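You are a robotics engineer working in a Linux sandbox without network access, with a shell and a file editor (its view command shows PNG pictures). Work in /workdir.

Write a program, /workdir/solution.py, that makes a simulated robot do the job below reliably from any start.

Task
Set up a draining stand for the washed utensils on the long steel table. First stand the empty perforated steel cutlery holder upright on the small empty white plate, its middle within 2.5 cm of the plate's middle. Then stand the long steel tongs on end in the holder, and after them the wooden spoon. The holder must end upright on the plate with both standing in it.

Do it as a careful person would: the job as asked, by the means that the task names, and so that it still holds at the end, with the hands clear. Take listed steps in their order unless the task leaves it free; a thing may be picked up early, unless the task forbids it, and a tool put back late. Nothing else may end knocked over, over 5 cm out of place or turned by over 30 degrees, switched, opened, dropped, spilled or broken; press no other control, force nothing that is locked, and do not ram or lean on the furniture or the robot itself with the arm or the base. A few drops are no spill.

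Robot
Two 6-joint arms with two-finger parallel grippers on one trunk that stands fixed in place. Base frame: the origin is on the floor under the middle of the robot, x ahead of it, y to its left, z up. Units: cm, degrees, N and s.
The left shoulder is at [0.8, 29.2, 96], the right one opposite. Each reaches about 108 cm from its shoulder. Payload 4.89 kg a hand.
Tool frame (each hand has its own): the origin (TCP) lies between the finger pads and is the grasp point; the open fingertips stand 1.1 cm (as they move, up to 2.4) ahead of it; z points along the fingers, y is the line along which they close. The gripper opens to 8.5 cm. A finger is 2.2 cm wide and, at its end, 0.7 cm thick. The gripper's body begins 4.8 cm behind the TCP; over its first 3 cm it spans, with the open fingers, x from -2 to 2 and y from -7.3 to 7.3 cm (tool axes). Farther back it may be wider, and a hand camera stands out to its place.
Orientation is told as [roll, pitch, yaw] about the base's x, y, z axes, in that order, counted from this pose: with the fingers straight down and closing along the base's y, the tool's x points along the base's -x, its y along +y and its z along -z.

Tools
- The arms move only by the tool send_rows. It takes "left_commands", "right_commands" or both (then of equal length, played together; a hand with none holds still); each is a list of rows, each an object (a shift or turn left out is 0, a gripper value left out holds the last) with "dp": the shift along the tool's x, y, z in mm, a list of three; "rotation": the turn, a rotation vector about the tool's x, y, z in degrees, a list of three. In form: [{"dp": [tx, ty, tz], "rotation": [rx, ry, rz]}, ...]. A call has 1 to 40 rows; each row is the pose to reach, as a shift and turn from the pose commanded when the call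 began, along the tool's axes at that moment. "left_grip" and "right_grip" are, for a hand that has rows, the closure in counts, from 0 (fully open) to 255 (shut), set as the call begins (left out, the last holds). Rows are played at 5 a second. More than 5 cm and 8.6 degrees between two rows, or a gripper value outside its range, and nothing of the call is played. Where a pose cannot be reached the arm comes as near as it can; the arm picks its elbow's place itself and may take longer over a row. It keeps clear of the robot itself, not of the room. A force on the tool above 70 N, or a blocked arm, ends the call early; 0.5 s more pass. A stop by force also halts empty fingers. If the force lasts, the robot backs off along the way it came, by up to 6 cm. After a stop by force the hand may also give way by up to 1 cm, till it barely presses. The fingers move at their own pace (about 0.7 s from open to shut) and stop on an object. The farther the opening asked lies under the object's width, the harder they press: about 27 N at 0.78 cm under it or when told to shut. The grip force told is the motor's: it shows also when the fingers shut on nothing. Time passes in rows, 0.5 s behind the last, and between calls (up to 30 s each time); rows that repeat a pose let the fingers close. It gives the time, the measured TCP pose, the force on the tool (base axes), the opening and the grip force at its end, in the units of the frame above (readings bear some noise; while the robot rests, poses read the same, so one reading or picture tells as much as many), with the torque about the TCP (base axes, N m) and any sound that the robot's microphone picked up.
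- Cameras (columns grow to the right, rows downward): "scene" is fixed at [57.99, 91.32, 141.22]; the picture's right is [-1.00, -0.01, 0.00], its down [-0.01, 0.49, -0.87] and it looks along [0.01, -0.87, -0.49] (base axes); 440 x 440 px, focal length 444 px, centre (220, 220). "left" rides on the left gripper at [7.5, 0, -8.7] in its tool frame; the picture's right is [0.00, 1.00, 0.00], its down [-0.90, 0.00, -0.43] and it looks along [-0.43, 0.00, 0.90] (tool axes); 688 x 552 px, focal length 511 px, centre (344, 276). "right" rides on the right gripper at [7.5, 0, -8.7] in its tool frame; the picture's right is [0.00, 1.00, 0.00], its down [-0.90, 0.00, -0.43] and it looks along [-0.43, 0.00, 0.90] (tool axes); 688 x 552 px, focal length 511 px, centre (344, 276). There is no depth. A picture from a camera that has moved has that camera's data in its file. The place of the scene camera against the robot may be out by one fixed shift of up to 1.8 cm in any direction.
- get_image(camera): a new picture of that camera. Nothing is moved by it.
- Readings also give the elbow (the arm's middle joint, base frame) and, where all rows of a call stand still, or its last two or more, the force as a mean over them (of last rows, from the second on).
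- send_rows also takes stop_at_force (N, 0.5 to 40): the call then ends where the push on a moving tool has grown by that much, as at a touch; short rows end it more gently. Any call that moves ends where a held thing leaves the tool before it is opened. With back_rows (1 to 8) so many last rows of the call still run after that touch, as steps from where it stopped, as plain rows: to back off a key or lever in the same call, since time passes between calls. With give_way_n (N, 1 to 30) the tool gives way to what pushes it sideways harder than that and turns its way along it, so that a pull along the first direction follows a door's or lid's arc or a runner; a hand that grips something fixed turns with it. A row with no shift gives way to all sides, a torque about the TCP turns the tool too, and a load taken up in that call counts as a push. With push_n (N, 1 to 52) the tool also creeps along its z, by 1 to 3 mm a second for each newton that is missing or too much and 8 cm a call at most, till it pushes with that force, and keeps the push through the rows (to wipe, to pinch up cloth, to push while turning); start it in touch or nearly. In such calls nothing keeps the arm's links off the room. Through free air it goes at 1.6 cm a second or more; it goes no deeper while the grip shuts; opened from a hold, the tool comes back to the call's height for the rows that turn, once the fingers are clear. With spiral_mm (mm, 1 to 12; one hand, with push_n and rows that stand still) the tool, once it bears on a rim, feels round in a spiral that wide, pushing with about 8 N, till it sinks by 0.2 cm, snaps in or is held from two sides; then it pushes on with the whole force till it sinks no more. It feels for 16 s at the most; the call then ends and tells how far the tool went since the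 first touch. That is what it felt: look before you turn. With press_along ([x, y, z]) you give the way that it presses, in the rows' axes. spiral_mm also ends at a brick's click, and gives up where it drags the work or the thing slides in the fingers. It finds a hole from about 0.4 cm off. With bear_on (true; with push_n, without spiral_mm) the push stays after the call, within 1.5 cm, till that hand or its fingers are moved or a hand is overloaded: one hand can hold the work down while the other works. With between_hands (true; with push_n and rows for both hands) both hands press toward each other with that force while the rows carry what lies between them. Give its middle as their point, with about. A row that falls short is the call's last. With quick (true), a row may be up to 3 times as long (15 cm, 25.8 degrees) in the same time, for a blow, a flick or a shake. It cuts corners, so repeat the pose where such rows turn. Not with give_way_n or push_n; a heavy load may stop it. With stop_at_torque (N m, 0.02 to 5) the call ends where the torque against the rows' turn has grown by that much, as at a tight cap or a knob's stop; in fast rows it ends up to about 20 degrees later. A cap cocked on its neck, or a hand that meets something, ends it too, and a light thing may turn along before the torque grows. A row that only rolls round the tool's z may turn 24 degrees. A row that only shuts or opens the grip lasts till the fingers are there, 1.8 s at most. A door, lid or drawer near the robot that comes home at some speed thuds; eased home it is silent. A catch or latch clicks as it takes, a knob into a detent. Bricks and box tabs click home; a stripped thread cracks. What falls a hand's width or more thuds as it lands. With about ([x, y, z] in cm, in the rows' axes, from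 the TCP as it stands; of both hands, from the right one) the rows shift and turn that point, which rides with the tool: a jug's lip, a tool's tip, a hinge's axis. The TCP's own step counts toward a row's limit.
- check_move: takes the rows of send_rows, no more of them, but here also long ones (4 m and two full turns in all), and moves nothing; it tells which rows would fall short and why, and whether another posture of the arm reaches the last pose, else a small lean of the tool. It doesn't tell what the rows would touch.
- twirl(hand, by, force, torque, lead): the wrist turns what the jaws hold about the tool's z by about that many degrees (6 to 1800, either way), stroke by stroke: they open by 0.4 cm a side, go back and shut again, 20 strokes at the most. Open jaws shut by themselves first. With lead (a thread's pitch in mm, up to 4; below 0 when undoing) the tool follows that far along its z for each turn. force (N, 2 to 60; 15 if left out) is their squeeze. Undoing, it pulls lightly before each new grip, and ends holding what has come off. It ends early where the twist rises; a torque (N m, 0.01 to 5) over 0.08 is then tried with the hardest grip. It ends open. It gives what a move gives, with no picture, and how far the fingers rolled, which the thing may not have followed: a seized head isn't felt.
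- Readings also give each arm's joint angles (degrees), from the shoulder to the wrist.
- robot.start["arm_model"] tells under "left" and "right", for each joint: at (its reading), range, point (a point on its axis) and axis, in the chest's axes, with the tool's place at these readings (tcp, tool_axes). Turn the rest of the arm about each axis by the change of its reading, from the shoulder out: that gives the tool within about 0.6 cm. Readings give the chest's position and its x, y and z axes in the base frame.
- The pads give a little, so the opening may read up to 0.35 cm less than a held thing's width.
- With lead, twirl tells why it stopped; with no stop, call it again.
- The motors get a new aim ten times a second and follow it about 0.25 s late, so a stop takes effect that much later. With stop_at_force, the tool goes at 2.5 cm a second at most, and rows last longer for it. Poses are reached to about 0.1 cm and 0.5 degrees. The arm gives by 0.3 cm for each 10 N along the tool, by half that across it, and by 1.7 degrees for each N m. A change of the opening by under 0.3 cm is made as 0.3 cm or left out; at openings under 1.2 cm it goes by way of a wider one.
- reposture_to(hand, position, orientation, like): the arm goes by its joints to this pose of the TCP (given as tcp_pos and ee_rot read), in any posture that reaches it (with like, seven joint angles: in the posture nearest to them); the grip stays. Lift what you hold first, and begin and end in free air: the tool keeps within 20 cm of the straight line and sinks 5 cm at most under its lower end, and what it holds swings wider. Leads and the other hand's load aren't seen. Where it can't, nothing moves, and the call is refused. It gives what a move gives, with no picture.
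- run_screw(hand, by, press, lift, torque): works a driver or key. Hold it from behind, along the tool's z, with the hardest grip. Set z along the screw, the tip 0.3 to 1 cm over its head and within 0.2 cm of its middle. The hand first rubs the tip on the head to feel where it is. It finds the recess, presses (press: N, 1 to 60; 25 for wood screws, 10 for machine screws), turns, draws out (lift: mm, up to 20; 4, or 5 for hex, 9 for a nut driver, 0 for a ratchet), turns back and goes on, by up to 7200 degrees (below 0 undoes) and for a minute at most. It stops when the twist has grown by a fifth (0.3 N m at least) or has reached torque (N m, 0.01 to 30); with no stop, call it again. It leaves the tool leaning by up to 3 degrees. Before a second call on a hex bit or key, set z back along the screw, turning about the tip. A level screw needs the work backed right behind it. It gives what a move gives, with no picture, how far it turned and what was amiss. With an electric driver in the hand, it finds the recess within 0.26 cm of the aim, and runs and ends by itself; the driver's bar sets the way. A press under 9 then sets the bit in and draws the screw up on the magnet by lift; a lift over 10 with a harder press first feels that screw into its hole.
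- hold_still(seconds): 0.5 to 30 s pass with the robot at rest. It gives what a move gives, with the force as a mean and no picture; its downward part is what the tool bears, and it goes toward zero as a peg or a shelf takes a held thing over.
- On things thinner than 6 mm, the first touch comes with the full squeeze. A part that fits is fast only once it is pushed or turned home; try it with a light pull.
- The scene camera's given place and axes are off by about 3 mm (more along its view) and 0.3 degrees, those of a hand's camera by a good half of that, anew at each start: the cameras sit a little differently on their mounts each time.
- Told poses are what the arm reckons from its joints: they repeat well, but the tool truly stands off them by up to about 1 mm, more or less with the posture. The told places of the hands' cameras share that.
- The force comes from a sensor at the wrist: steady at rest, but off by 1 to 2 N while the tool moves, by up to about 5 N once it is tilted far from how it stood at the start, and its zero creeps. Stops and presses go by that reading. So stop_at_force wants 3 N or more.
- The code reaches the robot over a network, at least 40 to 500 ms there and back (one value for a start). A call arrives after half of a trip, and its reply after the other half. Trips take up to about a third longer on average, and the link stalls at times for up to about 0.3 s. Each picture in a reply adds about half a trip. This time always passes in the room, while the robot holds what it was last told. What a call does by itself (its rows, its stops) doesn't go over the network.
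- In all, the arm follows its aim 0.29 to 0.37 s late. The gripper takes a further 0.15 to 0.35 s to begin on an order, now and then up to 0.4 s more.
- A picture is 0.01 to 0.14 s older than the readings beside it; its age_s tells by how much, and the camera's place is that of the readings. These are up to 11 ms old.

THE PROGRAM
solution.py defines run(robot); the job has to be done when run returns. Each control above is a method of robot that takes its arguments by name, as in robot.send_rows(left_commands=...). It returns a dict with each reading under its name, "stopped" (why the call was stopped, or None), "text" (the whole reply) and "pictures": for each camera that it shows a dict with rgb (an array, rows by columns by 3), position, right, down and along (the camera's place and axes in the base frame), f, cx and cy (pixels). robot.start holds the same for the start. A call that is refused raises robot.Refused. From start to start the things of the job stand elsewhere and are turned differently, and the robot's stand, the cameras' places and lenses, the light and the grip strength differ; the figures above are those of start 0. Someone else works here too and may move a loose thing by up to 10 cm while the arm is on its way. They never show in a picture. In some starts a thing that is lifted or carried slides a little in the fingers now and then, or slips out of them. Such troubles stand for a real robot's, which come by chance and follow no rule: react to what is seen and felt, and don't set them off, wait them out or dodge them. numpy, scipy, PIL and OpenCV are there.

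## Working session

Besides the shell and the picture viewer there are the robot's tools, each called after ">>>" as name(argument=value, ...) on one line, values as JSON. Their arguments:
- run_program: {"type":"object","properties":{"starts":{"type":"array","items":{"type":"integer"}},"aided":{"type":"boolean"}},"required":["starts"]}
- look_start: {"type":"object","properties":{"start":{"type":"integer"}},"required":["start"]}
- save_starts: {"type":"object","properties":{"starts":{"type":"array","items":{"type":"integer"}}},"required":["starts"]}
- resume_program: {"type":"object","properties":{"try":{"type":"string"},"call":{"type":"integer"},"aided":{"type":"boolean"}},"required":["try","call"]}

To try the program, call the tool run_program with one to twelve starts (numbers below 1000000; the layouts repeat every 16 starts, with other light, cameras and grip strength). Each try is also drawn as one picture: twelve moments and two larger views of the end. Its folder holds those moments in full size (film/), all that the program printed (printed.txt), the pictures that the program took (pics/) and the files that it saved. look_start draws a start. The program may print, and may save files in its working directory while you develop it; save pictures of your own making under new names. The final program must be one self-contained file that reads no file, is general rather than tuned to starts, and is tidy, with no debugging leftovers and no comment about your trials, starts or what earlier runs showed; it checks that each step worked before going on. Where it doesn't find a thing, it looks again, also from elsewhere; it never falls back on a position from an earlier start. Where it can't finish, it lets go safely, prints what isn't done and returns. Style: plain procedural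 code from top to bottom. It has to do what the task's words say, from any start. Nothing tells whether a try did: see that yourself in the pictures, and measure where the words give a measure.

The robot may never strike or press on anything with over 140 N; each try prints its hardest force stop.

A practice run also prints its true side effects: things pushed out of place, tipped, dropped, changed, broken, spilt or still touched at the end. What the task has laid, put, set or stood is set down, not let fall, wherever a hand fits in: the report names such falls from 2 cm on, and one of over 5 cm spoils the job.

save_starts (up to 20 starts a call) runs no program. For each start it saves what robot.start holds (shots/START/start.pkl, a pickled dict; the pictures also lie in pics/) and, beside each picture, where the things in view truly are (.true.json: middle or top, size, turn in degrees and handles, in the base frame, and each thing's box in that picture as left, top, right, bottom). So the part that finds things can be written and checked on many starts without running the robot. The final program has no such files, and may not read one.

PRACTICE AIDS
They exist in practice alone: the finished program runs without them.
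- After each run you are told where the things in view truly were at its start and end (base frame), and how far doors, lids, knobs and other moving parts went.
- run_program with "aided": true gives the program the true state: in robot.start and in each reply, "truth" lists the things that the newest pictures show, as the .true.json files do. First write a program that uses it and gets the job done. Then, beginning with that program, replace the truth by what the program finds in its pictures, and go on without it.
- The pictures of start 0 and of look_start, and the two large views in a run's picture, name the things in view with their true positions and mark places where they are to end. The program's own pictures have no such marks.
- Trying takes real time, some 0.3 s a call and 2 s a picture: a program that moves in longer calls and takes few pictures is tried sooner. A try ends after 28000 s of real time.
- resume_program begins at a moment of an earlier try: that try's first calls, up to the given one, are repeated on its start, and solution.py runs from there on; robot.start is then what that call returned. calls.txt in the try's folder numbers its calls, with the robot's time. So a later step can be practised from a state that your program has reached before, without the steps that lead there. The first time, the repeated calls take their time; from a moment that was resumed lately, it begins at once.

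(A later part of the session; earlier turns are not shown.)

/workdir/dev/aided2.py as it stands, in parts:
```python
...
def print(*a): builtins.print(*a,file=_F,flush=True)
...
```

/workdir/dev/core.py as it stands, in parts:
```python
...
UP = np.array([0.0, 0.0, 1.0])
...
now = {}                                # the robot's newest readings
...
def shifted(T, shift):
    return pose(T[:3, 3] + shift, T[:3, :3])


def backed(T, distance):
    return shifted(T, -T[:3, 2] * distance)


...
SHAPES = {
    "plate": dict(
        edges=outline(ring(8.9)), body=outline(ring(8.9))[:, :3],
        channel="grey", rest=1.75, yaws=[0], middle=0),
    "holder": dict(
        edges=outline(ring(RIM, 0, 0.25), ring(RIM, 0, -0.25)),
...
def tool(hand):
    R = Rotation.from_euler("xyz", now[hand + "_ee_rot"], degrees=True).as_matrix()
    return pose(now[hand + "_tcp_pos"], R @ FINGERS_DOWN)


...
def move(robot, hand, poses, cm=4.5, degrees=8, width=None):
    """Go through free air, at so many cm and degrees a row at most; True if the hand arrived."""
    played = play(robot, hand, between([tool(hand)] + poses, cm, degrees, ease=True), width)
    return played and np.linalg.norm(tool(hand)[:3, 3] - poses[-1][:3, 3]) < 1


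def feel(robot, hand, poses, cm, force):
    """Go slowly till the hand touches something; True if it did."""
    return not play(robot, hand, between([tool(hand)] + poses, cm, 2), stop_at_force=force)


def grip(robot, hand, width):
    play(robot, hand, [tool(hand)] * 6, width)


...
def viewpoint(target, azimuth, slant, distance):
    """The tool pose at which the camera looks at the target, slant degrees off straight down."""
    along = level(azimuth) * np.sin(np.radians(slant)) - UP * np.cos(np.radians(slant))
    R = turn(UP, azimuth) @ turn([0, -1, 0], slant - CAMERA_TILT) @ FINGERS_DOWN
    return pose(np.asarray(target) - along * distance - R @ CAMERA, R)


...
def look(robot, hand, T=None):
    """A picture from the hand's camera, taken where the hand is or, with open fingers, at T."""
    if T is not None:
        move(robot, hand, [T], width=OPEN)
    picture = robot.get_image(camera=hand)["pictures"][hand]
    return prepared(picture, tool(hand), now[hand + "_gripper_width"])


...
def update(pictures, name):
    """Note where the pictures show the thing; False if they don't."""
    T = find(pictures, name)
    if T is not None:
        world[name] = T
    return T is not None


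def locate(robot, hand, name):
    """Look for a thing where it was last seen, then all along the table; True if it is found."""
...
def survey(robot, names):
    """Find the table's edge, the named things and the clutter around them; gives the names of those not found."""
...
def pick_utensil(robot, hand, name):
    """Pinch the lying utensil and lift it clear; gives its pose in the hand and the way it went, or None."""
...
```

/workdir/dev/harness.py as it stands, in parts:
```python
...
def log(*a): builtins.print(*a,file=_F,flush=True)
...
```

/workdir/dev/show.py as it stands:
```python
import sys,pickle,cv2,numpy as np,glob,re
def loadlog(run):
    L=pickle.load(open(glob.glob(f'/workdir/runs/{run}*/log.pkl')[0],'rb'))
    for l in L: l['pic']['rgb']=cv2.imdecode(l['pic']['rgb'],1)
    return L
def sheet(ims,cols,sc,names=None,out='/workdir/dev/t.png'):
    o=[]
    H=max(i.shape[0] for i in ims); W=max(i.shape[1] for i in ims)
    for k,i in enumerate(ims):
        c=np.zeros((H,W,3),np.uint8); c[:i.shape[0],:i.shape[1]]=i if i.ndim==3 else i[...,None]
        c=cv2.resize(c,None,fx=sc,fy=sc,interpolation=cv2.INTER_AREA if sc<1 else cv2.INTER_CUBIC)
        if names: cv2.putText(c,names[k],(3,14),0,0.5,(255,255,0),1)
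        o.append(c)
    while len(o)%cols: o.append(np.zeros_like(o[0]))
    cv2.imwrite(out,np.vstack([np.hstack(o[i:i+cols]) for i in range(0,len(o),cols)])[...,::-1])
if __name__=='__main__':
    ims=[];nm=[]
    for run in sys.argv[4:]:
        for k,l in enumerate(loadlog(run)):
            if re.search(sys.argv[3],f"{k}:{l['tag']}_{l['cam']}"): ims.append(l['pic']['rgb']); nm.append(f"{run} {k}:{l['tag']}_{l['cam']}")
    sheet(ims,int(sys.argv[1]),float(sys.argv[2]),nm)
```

View /workdir/dev/t.png

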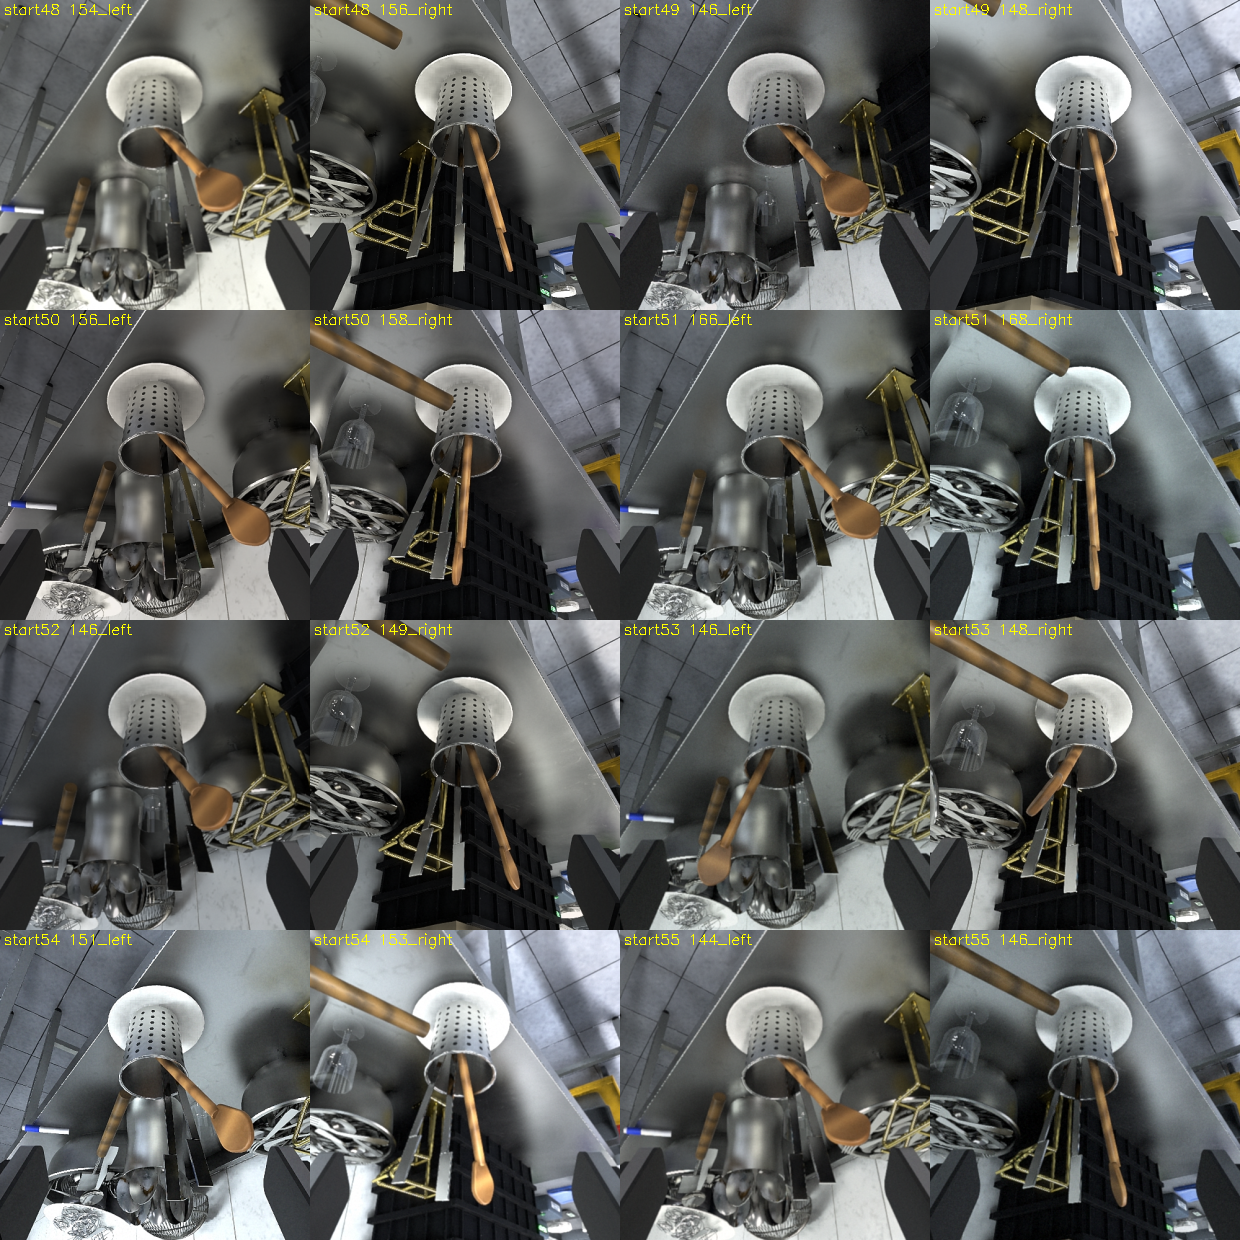

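>>> run_program(starts=[56,57,58,59,60,61,62,63])

```text
start 56: the program ran to its end; ended at 262 s after 122 calls; force stops 0; side effects: none; picture: runs/036_start56/film.png
truly, at the start (base frame, cm): cutlery holder middle [81.3, 16.1, 91.8], turned 86.0 degrees; side plate middle [75.8, -13.3, 85.9], turned -12.0 degrees; long tongs middle [69.4, -42.7, 86.3], turned -77.0 degrees; wooden spoon middle [71.0, 30.8, 85.8], turned -90.0 degrees
truly, at the end (base frame, cm): cutlery holder middle [75.6, -13.3, 92.5], turned 67.0 degrees; side plate middle [75.8, -13.3, 85.9], turned -12.0 degrees; long tongs middle [79.7, -14.6, 101.9], turned 5.0 degrees; wooden spoon middle [75.7, -8.1, 101.5], turned 76.0 degrees; griddle turner middle [77.2, -44.5, 99.4], turned -74.0 degrees; serving spoon middle [83.3, -40.7, 100.0], turned 119.0 degrees
truly, parts that move: tongs arm turns from 0 (shut) to 14 (open) degrees: -0 at the start, -0 to -0 on the way, -0 at the end
Done. The holder is 0.3 cm off the plate's middle.

start 57: the program ran to its end; ended at 253 s after 121 calls; force stops 0; side effects: none; picture: runs/036_start57/film.png
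truly, at the start (base frame, cm): cutlery holder middle [64.4, 5.2, 91.8], turned -91.0 degrees; side plate middle [69.2, -16.4, 85.9], turned -49.0 degrees; long tongs middle [64.4, -47.7, 86.3], turned -77.0 degrees; wooden spoon middle [75.4, 32.4, 85.8], turned -102.0 degrees
truly, at the end (base frame, cm): cutlery holder middle [68.9, -16.6, 92.5], turned -100.0 degrees; side plate middle [69.2, -16.4, 85.9], turned -49.0 degrees; long tongs middle [72.9, -18.4, 101.8], turned -5.0 degrees; wooden spoon middle [70.5, -11.6, 101.4], turned 62.0 degrees; griddle turner middle [72.2, -49.5, 99.4], turned -74.0 degrees; tongs arm middle [72.9, -14.0, 104.3], turned to -0.0 degrees (shut 0.0, open 14.0); serving spoon middle [78.3, -45.7, 100.0], turned 119.0 degrees; serving spoon middle [80.0, -42.3, 99.3], turned 136.0 degrees; serving spoon middle [80.8, -48.4, 99.7], turned 92.0 degrees; serving spoon middle [83.7, -39.9, 100.4], turned 99.0 degrees
truly, parts that move: tongs arm turns from 0 (shut) to 14 (open) degrees: -0 at the start, -0 to -0 on the way, -0 at the end
Done. The holder is 0.2 cm off the plate's middle.

start 58: the program ran to its end; ended at 256 s after 122 calls; force stops 0; side effects: none; picture: runs/036_start58/film.png
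truly, at the start (base frame, cm): cutlery holder middle [82.0, 6.0, 91.8], turned -90.0 degrees; side plate middle [76.0, -13.1, 85.9], turned -111.0 degrees; long tongs middle [69.4, -47.7, 86.3], turned -77.0 degrees; wooden spoon middle [69.2, 28.3, 85.8], turned -98.0 degrees; griddle turner middle [77.2, -49.5, 99.4], turned -75.0 degrees; serving spoon middle [85.0, -42.3, 99.3], turned 136.0 degrees; serving spoon middle [83.3, -45.7, 100.0], turned 119.0 degrees; serving spoon middle [88.7, -39.9, 100.4], turned 99.0 degrees
truly, at the end (base frame, cm): cutlery holder middle [76.0, -13.2, 92.5], turned -101.0 degrees; side plate middle [76.0, -13.1, 85.9], turned -111.0 degrees; long tongs middle [80.0, -14.6, 101.9], turned 2.0 degrees; wooden spoon middle [76.0, -7.8, 101.5], turned 77.0 degrees; griddle turner middle [77.2, -49.5, 99.4], turned -74.0 degrees
truly, parts that move: tongs arm turns from 0 (shut) to 14 (open) degrees: -0 at the start, -0 to -0 on the way, -0 at the end
Done. The holder is 0.5 cm off the plate's middle.

start 59: the program ran to its end; ended at 297 s after 141 calls; force stops 0; side effects: heap tool tipped; picture: runs/036_start59/film.png
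truly, at the start (base frame, cm): cutlery holder middle [76.8, 8.8, 91.8], turned 18.0 degrees; side plate middle [69.4, -11.9, 85.9], turned -119.0 degrees; long tongs middle [64.4, -42.7, 86.3], turned -77.0 degrees; wooden spoon middle [71.4, 39.9, 85.8], turned -115.0 degrees
truly, at the end (base frame, cm): cutlery holder middle [68.9, -11.8, 92.5], turned -7.0 degrees; side plate middle [69.4, -11.9, 85.9], turned -119.0 degrees; long tongs middle [72.8, -13.2, 101.3], turned -18.0 degrees; wooden spoon middle [69.4, -17.3, 101.2], turned -77.0 degrees; serving spoon middle [78.3, -40.7, 100.0], turned 119.0 degrees; serving spoon middle [80.0, -37.3, 99.3], turned 136.0 degrees; griddle turner middle [71.3, -45.9, 95.8], turned -74.0 degrees; serving spoon middle [80.8, -43.4, 99.7], turned 91.0 degrees; tongs arm middle [73.6, -9.1, 104.1], turned to -0.0 degrees (shut 0.0, open 14.0); serving spoon middle [83.7, -34.9, 100.4], turned 99.0 degrees
truly, parts that move: tongs arm turns from 0 (shut) to 14 (open) degrees: -0 at the start, -0 to -0 on the way, -0 at the end
Done. The holder is 0.4 cm off the plate's middle.

start 60: the program ran to its end; ended at 354 s after 181 calls; force stops 0; side effects: heap paddle tipped; heap paddle was pushed out of place; heap tool was pushed out of place; picture: runs/036_start60/film.png
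truly, at the start (base frame, cm): cutlery holder middle [82.7, 30.7, 91.8], turned -87.0 degrees; side plate middle [75.6, -1.2, 85.9], turned -165.0 degrees; long tongs middle [69.4, -42.7, 86.3], turned -77.0 degrees; wooden spoon middle [71.0, 30.8, 85.8], turned -90.0 degrees
truly, at the end (base frame, cm): cutlery holder middle [75.0, -0.9, 92.5], turned -116.0 degrees; side plate middle [75.6, -1.2, 85.9], turned -165.0 degrees; long tongs middle [77.4, -4.6, 100.5], turned -79.0 degrees; wooden spoon middle [75.1, 4.4, 101.3], turned 91.0 degrees; serving spoon middle [83.3, -40.7, 100.0], turned 119.0 degrees
truly, parts that move: tongs arm turns from 0 (shut) to 14 (open) degrees: -0 at the start, -0 to -0 on the way, -0 at the end
Done. The holder is 0.2 cm off the plate's middle.

start 61: the program ran to its end; ended at 291 s after 148 calls; force stops 0; side effects: toast plate was pushed out of place; picture: runs/036_start61/film.png
truly, at the start (base frame, cm): cutlery holder middle [87.6, 26.3, 91.8], turned 108.0 degrees; side plate middle [82.6, -3.5, 85.9], turned -71.0 degrees; long tongs middle [74.4, -42.7, 86.3], turned -77.0 degrees; wooden spoon middle [74.9, 37.0, 85.8], turned -93.0 degrees
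truly, at the end (base frame, cm): cutlery holder middle [79.9, -16.7, 92.5], turned 72.0 degrees; side plate middle [79.9, -16.7, 85.9], turned -67.0 degrees; long tongs middle [83.8, -17.9, 101.9], turned 7.0 degrees; wooden spoon middle [79.9, -11.5, 101.5], turned 78.0 degrees
truly, parts that move: tongs arm turns from 0 (shut) to 14 (open) degrees: -0 at the start, -0 to -0 on the way, -0 at the end
Done. The holder is 0.2 cm off the plate's middle.

start 62: the program ran to its end; ended at 251 s after 120 calls; force stops 0; side effects: none; picture: runs/036_start62/film.png
truly, at the start (base frame, cm): cutlery holder middle [82.5, 18.9, 91.8], turned 12.0 degrees; side plate middle [74.3, -14.7, 85.9], turned 9.0 degrees; long tongs middle [69.4, -42.7, 86.3], turned -77.0 degrees; wooden spoon middle [69.2, 19.3, 85.8], turned -95.0 degrees
truly, at the end (base frame, cm): cutlery holder middle [74.4, -14.7, 92.5], turned -3.0 degrees; side plate middle [74.3, -14.7, 85.9], turned 9.0 degrees; long tongs middle [78.3, -15.6, 101.9], turned 6.0 degrees; wooden spoon middle [75.3, -20.0, 101.2], turned -74.0 degrees; griddle turner middle [77.2, -44.5, 99.4], turned -74.0 degrees; serving spoon middle [83.3, -40.7, 100.0], turned 119.0 degrees
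truly, parts that move: tongs arm turns from 0 (shut) to 14 (open) degrees: -0 at the start, -0 to -0 on the way, -0 at the end
Done. The holder is 0.2 cm off the plate's middle.

start 63: the program ran to its end; ended at 256 s after 122 calls; force stops 0; side effects: none; picture: runs/036_start63/film.png
truly, at the start (base frame, cm): cutlery holder middle [82.0, 11.0, 91.8], turned -90.0 degrees; side plate middle [79.3, -7.8, 85.9], turned -91.0 degrees; long tongs middle [69.4, -42.7, 86.3], turned -77.0 degrees; wooden spoon middle [81.3, 36.9, 85.8], turned -103.0 degrees
truly, at the end (base frame, cm): cutlery holder middle [79.5, -7.7, 92.5], turned -100.0 degrees; side plate middle [79.3, -7.8, 85.9], turned -91.0 degrees; long tongs middle [83.5, -9.4, 101.7], turned -11.0 degrees; wooden spoon middle [78.9, -2.3, 101.4], turned 84.0 degrees; griddle turner middle [77.2, -44.5, 99.4], turned -74.0 degrees; serving spoon middle [83.3, -40.7, 100.0], turned 119.0 degrees
truly, parts that move: tongs arm turns from 0 (shut) to 14 (open) degrees: -0 at the start, -0 to -0 on the way, -0 at the end
Done. The holder is 0.4 cm off the plate's middle.
```

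View /workdir/runs/036_start61/film.png

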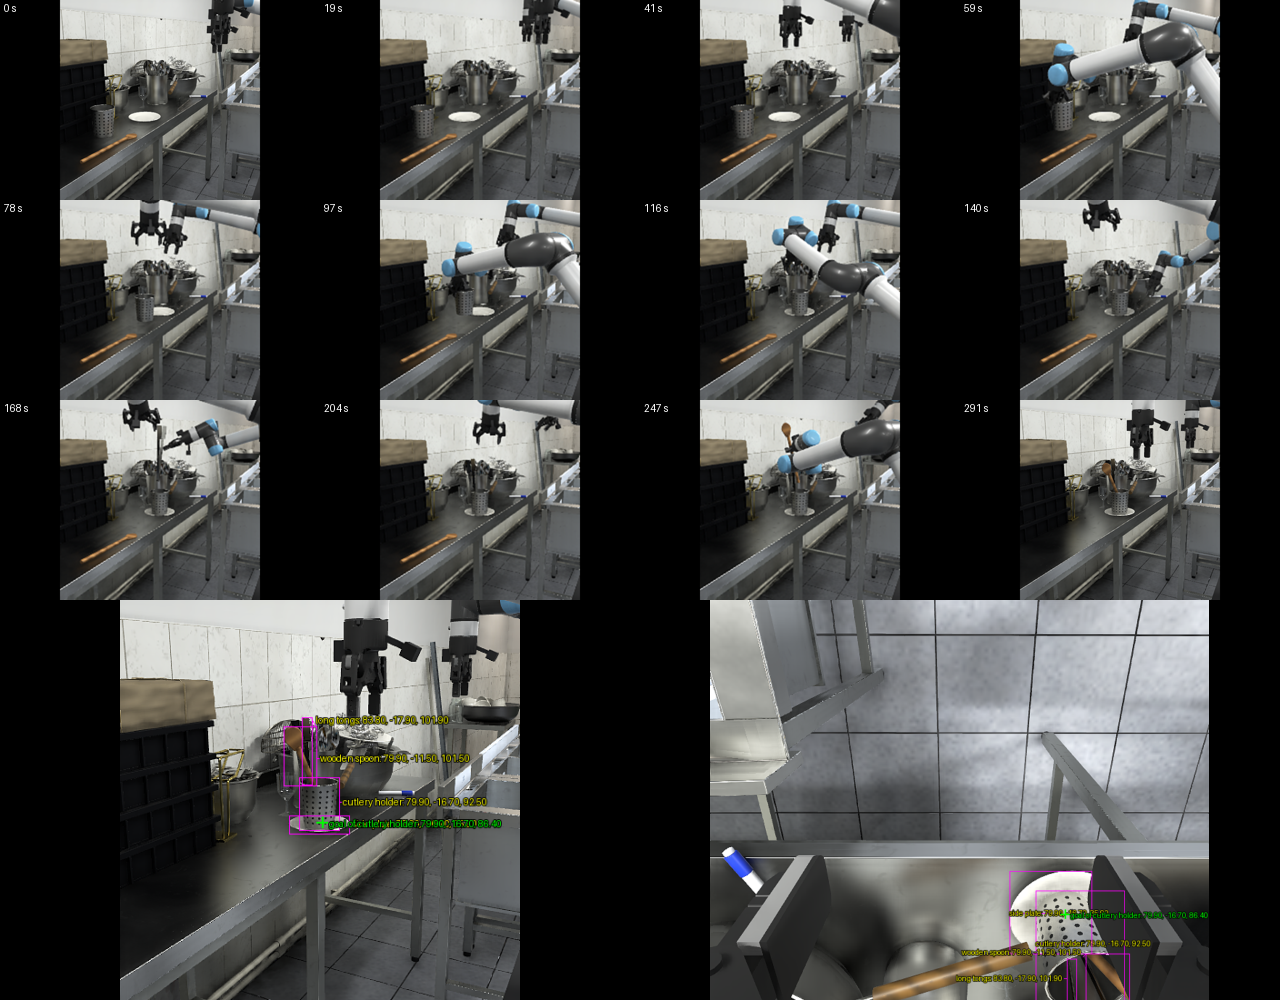

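```bash
cd /workdir; ls runs/036_start61/pics | grep png | tr '\n' ' '; echo; sed -n 28,80p runs/036_start61/calls.txt | tr '\n' ';'; cat runs/036_start61/pics/$(ls runs/036_start61/pics | grep json | sed -n 20p)
```

```text
000_left.png 000_right.png 000_scene.png 002_right.png 004_right.png 006_right.png 009_right.png 011_right.png 014_right.png 016_right.png 018_right.png 020_right.png 023_right.png 026_left.png 028_left.png 030_left.png 032_left.png 035_left.png 042_left.png 044_left.png 047_left.png 055_right.png 057_right.png 064_left.png 066_right.png 072_left.png 074_left.png 077_left.png 084_right.png 087_right.png 088_left.png 096_left.png 098_right.png 102_right.png 104_right.png 109_right.png 112_right.png 117_right.png 124_left.png 128_left.png 138_left.png 140_right.png 144_left.png 146_left.png 151_left.png 153_left.png 158_left.png 165_right.png 175_left.png 177_right.png 
28 29.4 s get_image;29 30.8 s send_rows;30 30.8 s get_image;31 41.2 s check_move;32 44.5 s send_rows;33 47.2 s send_rows;34 48.8 s send_rows;35 48.8 s get_image;36 50.7 s send_rows;37 50.7 s get_image;38 54.1 s send_rows;39 54.2 s get_image;40 57.0 s send_rows;41 59.1 s send_rows;42 59.2 s check_move;43 64.7 s send_rows;44 66.7 s send_rows;45 66.7 s get_image;46 68.7 s send_rows;47 68.8 s get_image;48 71.3 s send_rows;49 73.1 s send_rows;50 75.0 s send_rows;51 77.7 s send_rows;52 77.8 s get_image;53 79.6 s send_rows;54 79.6 s get_image;55 80.2 s check_move;56 81.9 s send_rows;57 84.7 s send_rows;58 86.2 s send_rows;59 86.2 s get_image;60 88.2 s send_rows;61 88.3 s get_image;62 91.7 s send_rows;63 91.8 s get_image;64 94.6 s send_rows;65 96.7 s send_rows;66 96.8 s check_move;67 99.8 s send_rows;68 101.8 s send_rows;69 101.8 s get_image;70 103.8 s send_rows;71 103.9 s get_image;72 104.2 s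 get_image;73 110.1 s send_rows;74 112.6 s send_rows;75 114.3 s send_rows;76 116.0 s send_rows;77 119.0 s send_rows;78 119.0 s get_image;79 120.8 s send_rows;80 120.8 s get_image;{"position": [78.34, 33.65, 106.75], "right": [0.197, 0.9776, -0.074], "down": [0.6361, -0.07, 0.7685], "along": [0.7461, -0.1984, -0.6356], "f": 511.2, "cx": 344.0, "cy": 276.0, "age_s": 0.047}
```

```bash
cd /workdir/dev; cat > pics.py <<'EOF'
import sys,glob,cv2
from show import sheet
cols,sc,run=int(sys.argv[1]),float(sys.argv[2]),sys.argv[3]
fs=[f for k in sys.argv[4:] for f in sorted(glob.glob(f'/workdir/runs/{run}/pics/{k}*.png')+glob.glob(f'/workdir/runs/{run}/film/*_{k}.png'))]
sheet([cv2.imread(f)[...,::-1].copy() for f in fs],cols,sc,[f.split('/')[-1] for f in fs])
EOF
python3 pics.py 3 0.62 036_start61 047 055 057 064 066 59s; ls ../runs/036_start61/film
```

```text
00_0s.png
01_19s.png
02_41s.png
03_59s.png
04_78s.png
05_97s.png
06_116s.png
07_140s.png
08_168s.png
09_204s.png
10_247s.png
11_291s.png
```

View /workdir/dev/t.png

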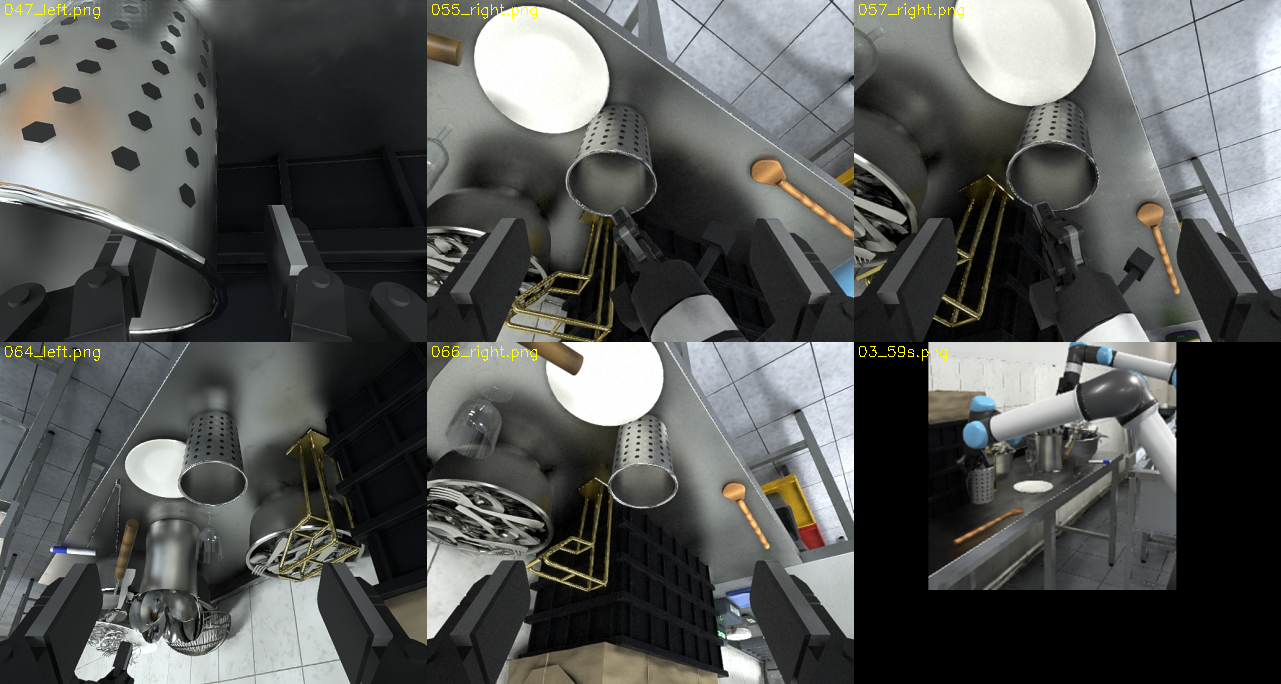

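```bash
cd /workdir; for s in 59 60; do ls runs/036_start$s/pics | grep png | sed -n '19,200p' | tr '\n' ' '; echo; sed -n '56,150p' runs/036_start$s/calls.txt | sed 's/send_rows/m/;s/get_image/P/;s/check_move/c/;s/ s / /' | tr '\n' ';'; echo; echo; done; cd dev; python3 pics.py 4 0.46 036_start59 07 08 09 10 11
```

```text
042_left.png 044_left.png 049_left.png 052_left.png 058_left.png 060_left.png 063_left.png 071_right.png 073_right.png 074_left.png 079_right.png 082_right.png 083_left.png 091_left.png 093_right.png 097_right.png 099_right.png 104_right.png 107_right.png 112_right.png 119_left.png 131_left.png 134_right.png 138_left.png 140_left.png 145_left.png 147_left.png 151_left.png 159_right.png 168_left.png 170_right.png 
56 87.3 m;57 89.4 m;58 89.6 P;59 91.7 m;60 91.9 P;61 92.5 P;62 93.0 c;63 94.1 m;64 96.1 m;65 96.3 P;66 98.5 m;67 98.7 P;68 99.2 P;69 105.6 m;70 108.0 m;71 109.9 m;72 112.2 m;73 115.0 m;74 115.2 P;75 117.2 m;76 117.4 P;77 120.4 m;78 123.6 m;79 123.8 P;80 125.8 m;81 126.0 P;82 129.4 c;83 133.5 m;84 136.0 m;85 136.2 P;86 138.4 m;87 138.6 P;88 141.6 m;89 146.1 m;90 147.2 m;91 147.3 P;92 150.2 m;93 151.8 m;94 157.3 m;95 157.5 c;96 165.4 m;97 165.6 P;98 167.5 m;99 176.3 m;100 177.4 m;101 183.6 m;102 186.0 m;103 190.1 m;104 192.7 m;105 194.6 m;106 194.8 P;107 198.0 m;108 198.2 P;109 206.2 m;110 209.4 m;111 209.8 P;112 211.8 m;113 212.0 P;114 214.1 c;115 219.4 m;116 221.9 m;117 222.0 P;118 224.3 m;119 224.5 P;120 227.5 m;121 232.2 m;122 233.3 m;123 233.5 P;124 236.3 m;125 237.8 m;126 243.4 m;127 244.7 c;128 252.4 m;129 252.6 P;130 254.6 m;131 263.5 m;132 268.0 m;133 270.5 m;134 274.3 m;135 277.0 m;136 279.4 m;137 279.6 P;138 281.6 m;139 281.8 P;140 294.1 m;141 297.4 m;

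041_left.png 043_left.png 046_left.png 053_right.png 055_right.png 056_left.png 061_right.png 063_right.png 064_left.png 072_left.png 074_right.png 078_right.png 080_right.png 086_right.png 088_right.png 096_right.png 098_right.png 103_right.png 105_right.png 111_right.png 113_right.png 118_right.png 120_right.png 125_right.png 133_right.png 135_right.png 140_right.png 142_right.png 147_right.png 154_left.png 164_left.png 166_right.png 170_left.png 172_left.png 176_left.png 178_left.png 183_left.png 190_right.png 193_right.png 203_left.png 206_right.png 208_left.png 210_right.png 
56 81.9 m;57 84.2 m;58 86.0 m;59 88.1 m;60 90.8 m;61 90.9 P;62 92.7 m;63 92.8 P;64 95.3 m;65 98.5 m;66 98.5 P;67 100.3 m;68 100.4 P;69 103.6 c;70 107.5 m;71 109.9 m;72 109.9 P;73 111.9 m;74 112.0 P;75 114.0 m;76 115.8 m;77 118.3 m;78 119.2 m;79 123.4 m;80 123.4 P;81 125.2 m;82 125.3 P;83 129.1 c;84 132.0 m;85 133.9 m;86 134.0 P;87 136.1 m;88 136.1 P;89 138.0 m;90 140.2 m;91 141.1 m;92 143.6 m;93 143.7 P;94 145.5 m;95 145.5 P;96 149.6 c;97 152.5 m;98 154.4 m;99 154.5 P;100 156.7 m;101 156.8 P;102 160.1 m;103 164.1 m;104 165.0 m;105 165.1 P;106 166.9 m;107 167.8 m;108 169.4 m;109 171.7 m;110 172.7 m;111 175.2 m;112 175.3 P;113 177.1 m;114 177.1 P;115 180.1 c;116 184.9 m;117 187.2 m;118 187.3 P;119 189.2 m;120 189.2 P;121 192.3 m;122 196.3 m;123 197.3 m;124 197.3 P;125 200.0 m;126 201.7 m;127 207.3 m;128 207.4 c;129 215.7 m;130 215.8 P;131 217.2 m;132 226.0 m;133 231.4 m;134 233.8 m;135 237.5 m;136 240.1 m;137 241.8 m;138 241.8 P;139 244.6 m;140 244.7 P;141 251.9 m;142 255.1 m;143 255.1 P;144 256.9 m;145 257.0 P;146 258.7 c;147 263.0 m;148 265.3 m;149 265.4 P;150 267.5 m;
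```

View /workdir/dev/t.png

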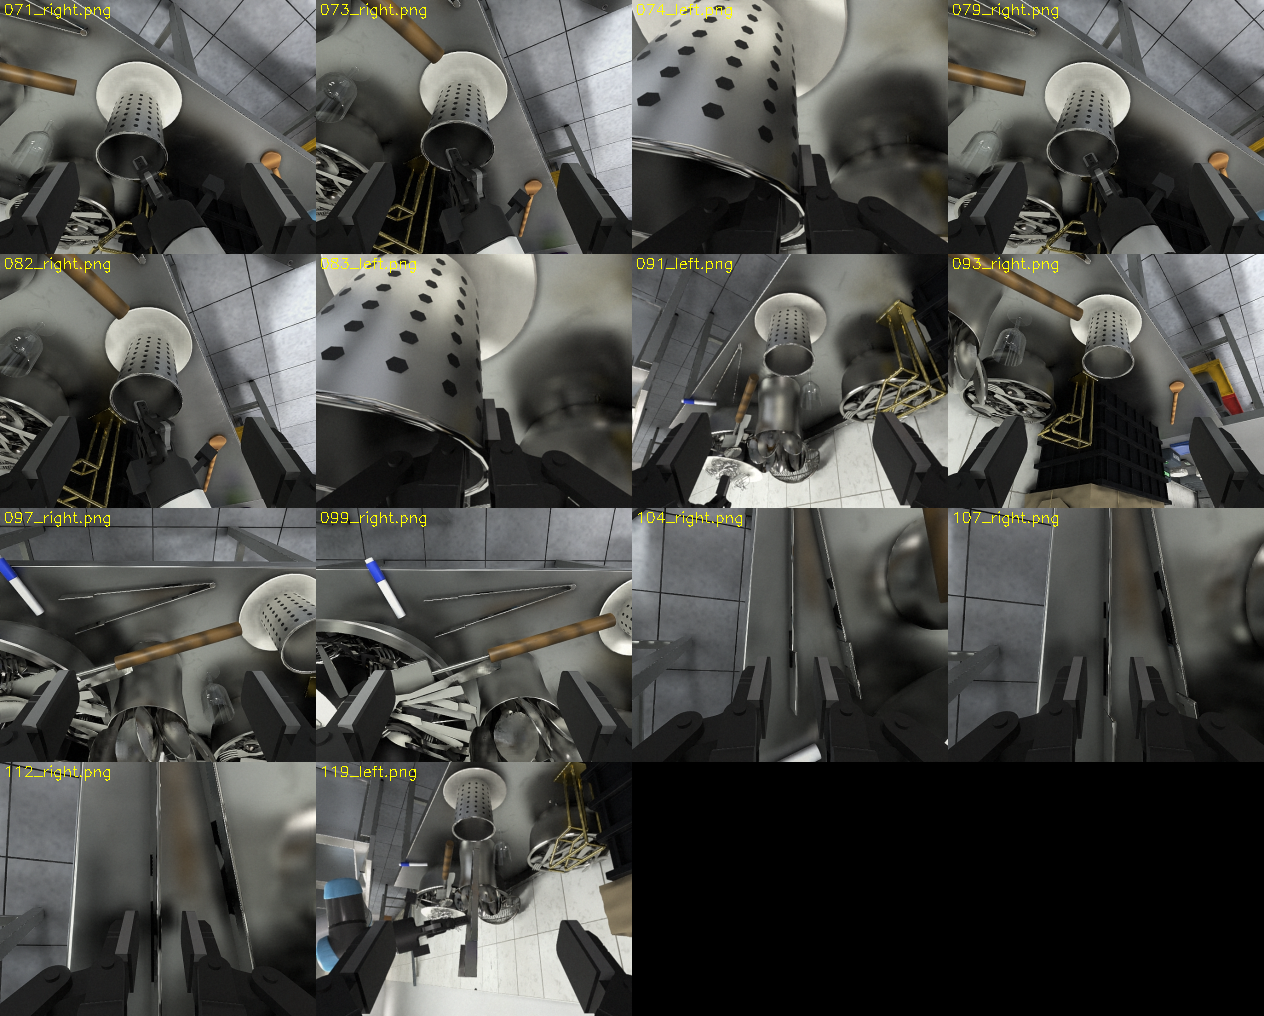

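```bash
cd /workdir/dev; python3 pics.py 3 0.62 036_start59 119 131 134 138 159 168 170 $(ls ../runs/036_start59/film | sed 's/.*_//;s/.png//' | sed -n '8,12p'); cat ../runs/036_start59/pics/119_left.json; sed -n 96,106p ../runs/036_start59/calls.txt
```

```text
{"position": [45.31, 36.67, 135.56], "right": [0.9007, 0.4343, 0.0052], "down": [0.1455, -0.313, 0.9385], "along": [0.4092, -0.8446, -0.345], "f": 511.2, "cx": 344.0, "cy": 276.0, "age_s": 0.022}96 165.4 s send_rows
97 165.6 s get_image
98 167.5 s send_rows
99 176.3 s send_rows
100 177.4 s send_rows
101 183.6 s send_rows
102 186.0 s send_rows
103 190.1 s send_rows
104 192.7 s send_rows
105 194.6 s send_rows
106 194.8 s get_image
```

View /workdir/dev/t.png

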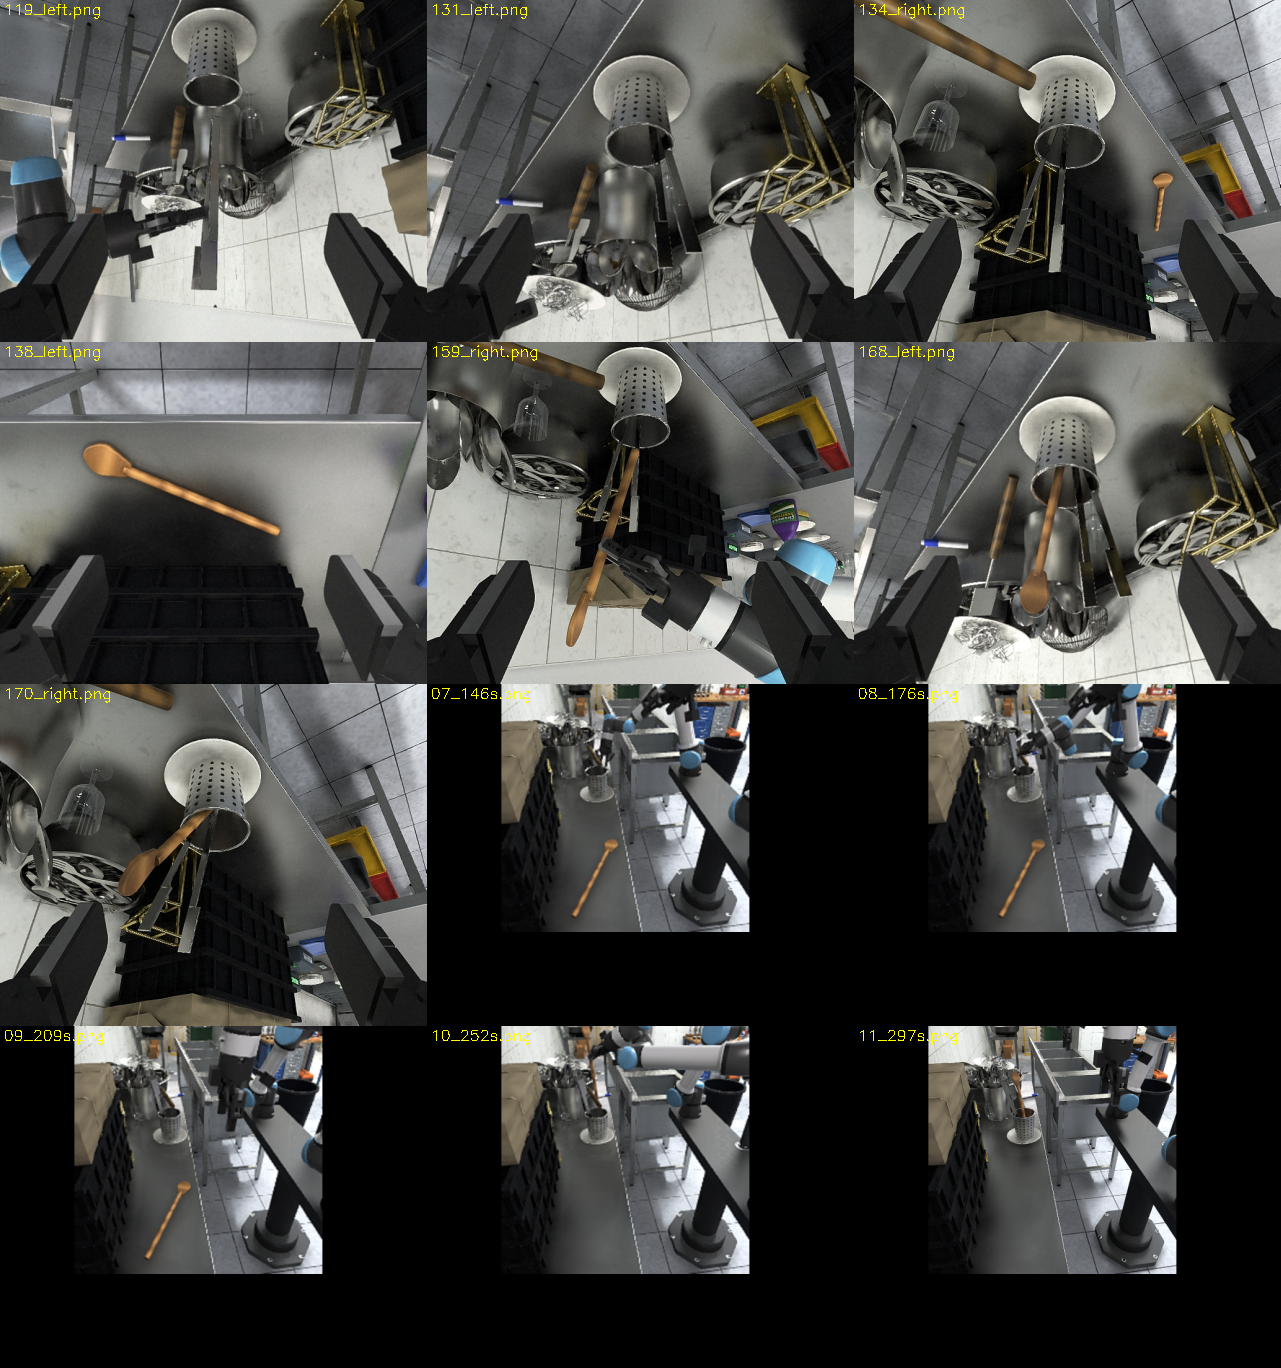

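```bash
cd /workdir/dev; cat > diag.py <<'EOF'

def run(robot):
    now.update(robot.start)
    def rep(k):
        r=robot.get_image(camera="right")
        print(k,now["time"],now["left_tcp_pos"],now["left_ee_rot"],now["left_gripper_width"],now["left_contact_force"],now["left_elbow"],now["right_tcp_pos"],now["right_elbow"],[(t["name"][:7],t["centre"],t["yaw"],t["tilt"]) for t in r["truth"] if t["name"] in("griddle turner","long tongs","wooden spoon")])
    print(now["stopped"])
    rep(0)
    now.update(robot.hold_still(seconds=3)); rep(1)
    feel(robot,"left",[shifted(tool("left"),-UP*3.5)],0.08,3); rep(2)
    grip(robot,"left",2.8); rep(3)
    T=tool("left"); move(robot,"left",[backed(T,5)],cm=0.5); rep(4)
    move(robot,"left",[backed(T,12),shifted(backed(T,18),UP*12)]); rep(5)
    now.update(robot.hold_still(seconds=3)); rep(6)
EOF
cat core.py diag.py > ../solution.py
```

```text
(no output)
```

>>> resume_program(try="036_start59", call=131, aided=true)

```text
start 59: the program ran to its end; ended at 287 s after 13 calls; force stops 0; side effects: none; picture: runs/037_start59/film.png
truly, at the start (base frame, cm): cutlery holder middle [76.8, 8.8, 91.8], turned 18.0 degrees; side plate middle [69.4, -11.9, 85.9], turned -119.0 degrees; long tongs middle [64.4, -42.7, 86.3], turned -77.0 degrees; wooden spoon middle [71.4, 39.9, 85.8], turned -115.0 degrees
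truly, at the end (base frame, cm): cutlery holder middle [68.9, -11.8, 92.5], turned -7.0 degrees; side plate middle [69.4, -11.9, 85.9], turned -119.0 degrees; long tongs middle [72.8, -13.3, 101.3], turned -20.0 degrees; wooden spoon middle [69.4, -17.2, 101.2], turned -78.0 degrees; tongs arm middle [73.6, -9.2, 104.1], turned to -0.0 degrees (shut 0.0, open 14.0); serving spoon middle [83.7, -34.9, 100.4], turned 99.0 degrees; serving spoon middle [80.0, -37.3, 99.3], turned 136.0 degrees; serving spoon middle [78.3, -40.7, 100.0], turned 119.0 degrees
truly, parts that move: tongs arm turns from 0 (shut) to 14 (open) degrees: -0 at the start, -0 to -0 on the way, -0 at the end
None
0 263.5 [67.77, -16.94, 106.38] [25.1, -47.0, -59.1] 1.6 [-0.5, -3.2, -0.3] [25.2, 26.7, 130.69] [41.29, -43.63, 134.64] [-2.71, -25.99, 134.41] [('long to', [73.0, -12.9, 101.7], -9.0, 80), ('wooden ', [69.0, -16.7, 103.1], -78.0, 71), ('griddle', [72.2, -44.5, 99.4], -74.0, 9)]
1 267.5 [67.75, -16.95, 106.39] [25.1, -47.1, -59.1] 1.6 [-0.3, -3.2, -0.2] [25.2, 26.7, 130.69] [41.29, -43.63, 134.64] [-2.71, -25.99, 134.41] [('long to', [73.0, -12.9, 101.7], -9.0, 80), ('wooden ', [69.0, -16.7, 103.1], -78.0, 71), ('griddle', [72.2, -44.5, 99.4], -74.0, 9)]
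2 272.4 [67.77, -16.97, 105.16] [25.2, -47.1, -59.2] 1.6 [-0.1, -3.7, 1.1] [25.6, 26.39, 130.3] [41.29, -43.63, 134.64] [-2.71, -25.99, 134.41] [('long to', [72.9, -12.9, 101.7], -9.0, 80), ('wooden ', [69.1, -16.7, 101.9], -78.0, 71), ('griddle', [72.2, -44.5, 99.4], -74.0, 9)]
3 275.1 [67.78, -16.89, 105.16] [25.2, -47.1, -59.2] 2.8 [-0.4, -3.3, 0.2] [25.6, 26.39, 130.3] [41.29, -43.63, 134.64] [-2.71, -25.99, 134.41] [('long to', [72.8, -13.3, 101.3], -20.0, 74), ('wooden ', [69.4, -17.2, 101.2], -78.0, 64), ('griddle', [72.1, -44.9, 97.4], -73.0, 23)]
4 279.5 [64.29, -15.19, 108.27] [25.2, -47.1, -59.2] 2.8 [-0.4, -3.7, -0.3] [22.31, 28.6, 132.91] [41.29, -43.63, 134.64] [-2.71, -25.99, 134.41] [('long to', [72.8, -13.3, 101.3], -20.0, 74), ('wooden ', [69.4, -17.2, 101.2], -78.0, 64), ('griddle', [71.3, -45.9, 95.8], -74.0, 30)]
5 282.5 [55.03, -10.55, 128.28] [25.1, -47.0, -59.2] 2.75 [-0.3, -3.2, -0.2] [11.19, 36.81, 137.9] [41.3, -43.63, 134.64] [-2.71, -25.99, 134.41] [('long to', [72.8, -13.3, 101.3], -20.0, 74), ('wooden ', [69.4, -17.2, 101.2], -78.0, 64)]
6 286.5 [55.04, -10.55, 128.26] [25.2, -47.1, -59.2] 2.75 [-0.2, -3.2, -0.1] [11.2, 36.7, 137.89] [41.29, -43.63, 134.64] [-2.71, -25.99, 134.41] [('long to', [72.8, -13.3, 101.3], -20.0, 74), ('wooden ', [69.4, -17.2, 101.2], -78.0, 64)]
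```

```bash
cd /workdir/dev; python3 pics.py 4 0.46 036_start60 078 086 088 096 098 103 105 111 113 118 120 125 133 135 140 142 147 154 164 166
```

```text
(no output)
```

View /workdir/dev/t.png

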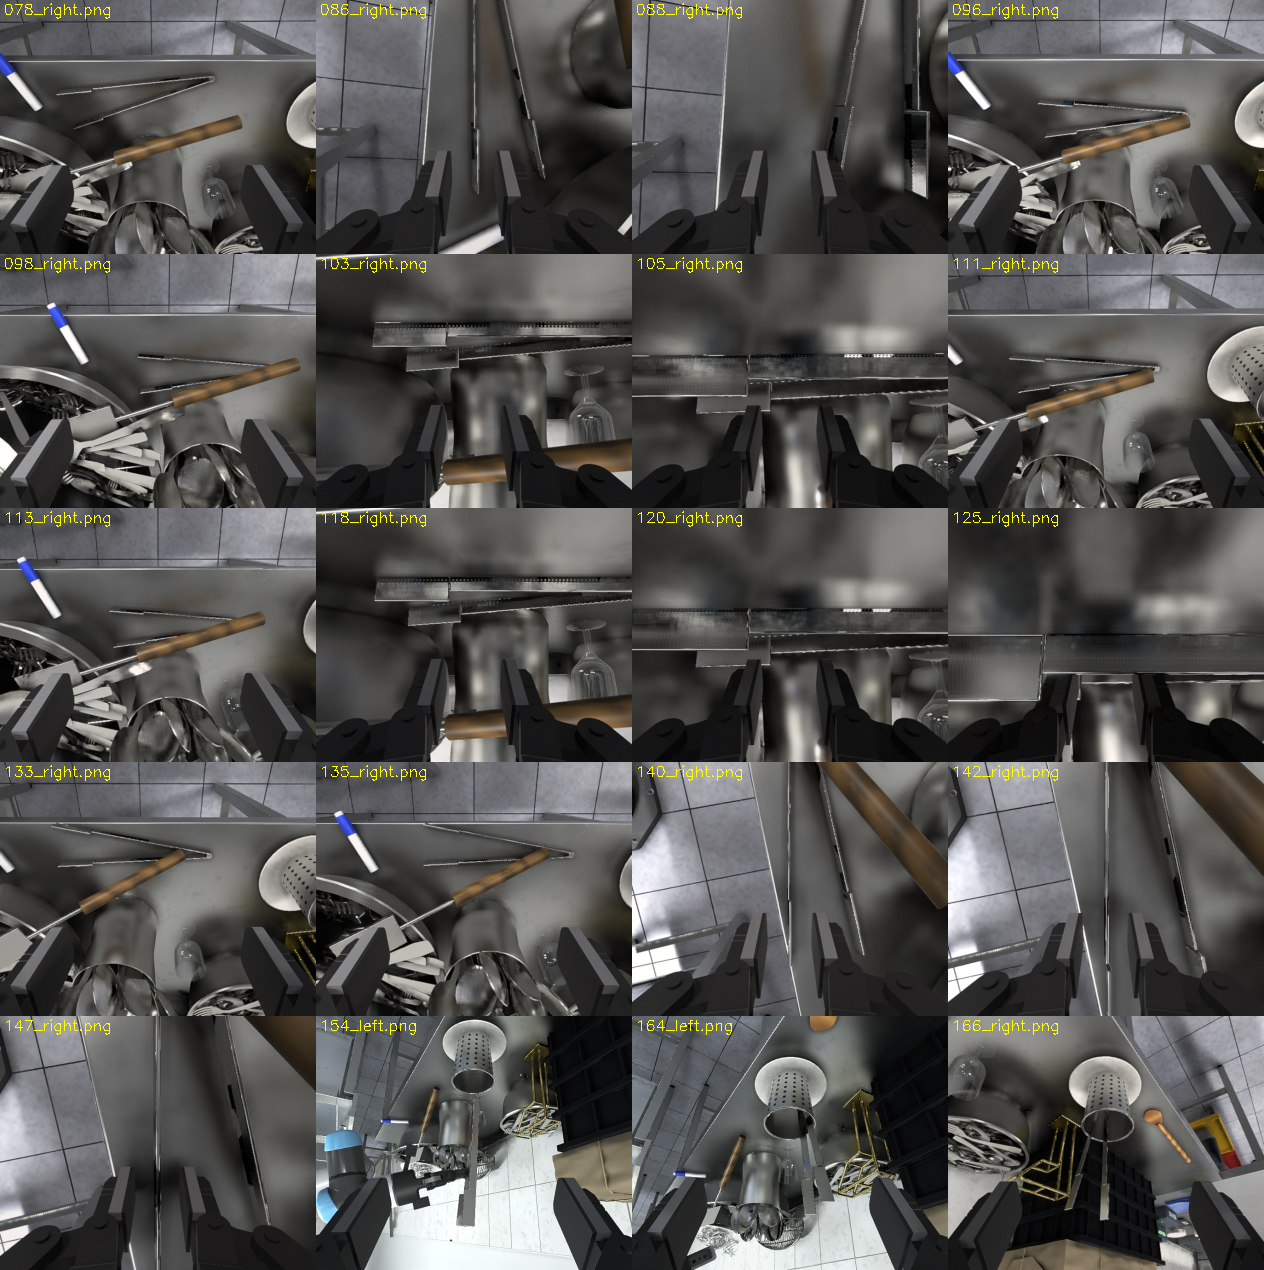

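```bash
cd /workdir/dev; cat > diag.py <<'EOF'

_play2=play
def play(robot,hand,poses,width=None,**o):
    r=_play2(robot,hand,poses,width,**o)
    if hand=='right' and WATCH[0]:
        q=robot.get_image(camera='left')
        log('    TRUTH',[(t["name"][:9],t["centre"],t["yaw"],t["tilt"]) for t in q["truth"] if t["name"] in("griddle turner","long tongs") or (t["name"]=="serving spoon")])
    return r
WATCH=[0]
def _run(robot):
    now.update(robot.start)
    survey(robot,SHAPES)
    look(robot,"left",viewpoint([72,-40,92],-75,62,62)); WATCH[0]=1
    for k in range(4):
        locate(robot,'right','tongs')
        if pick_utensil(robot,'right','tongs'): break
EOF
cat core.py harness.py diag.py > ../solution.py
```

```text
(no output)
```

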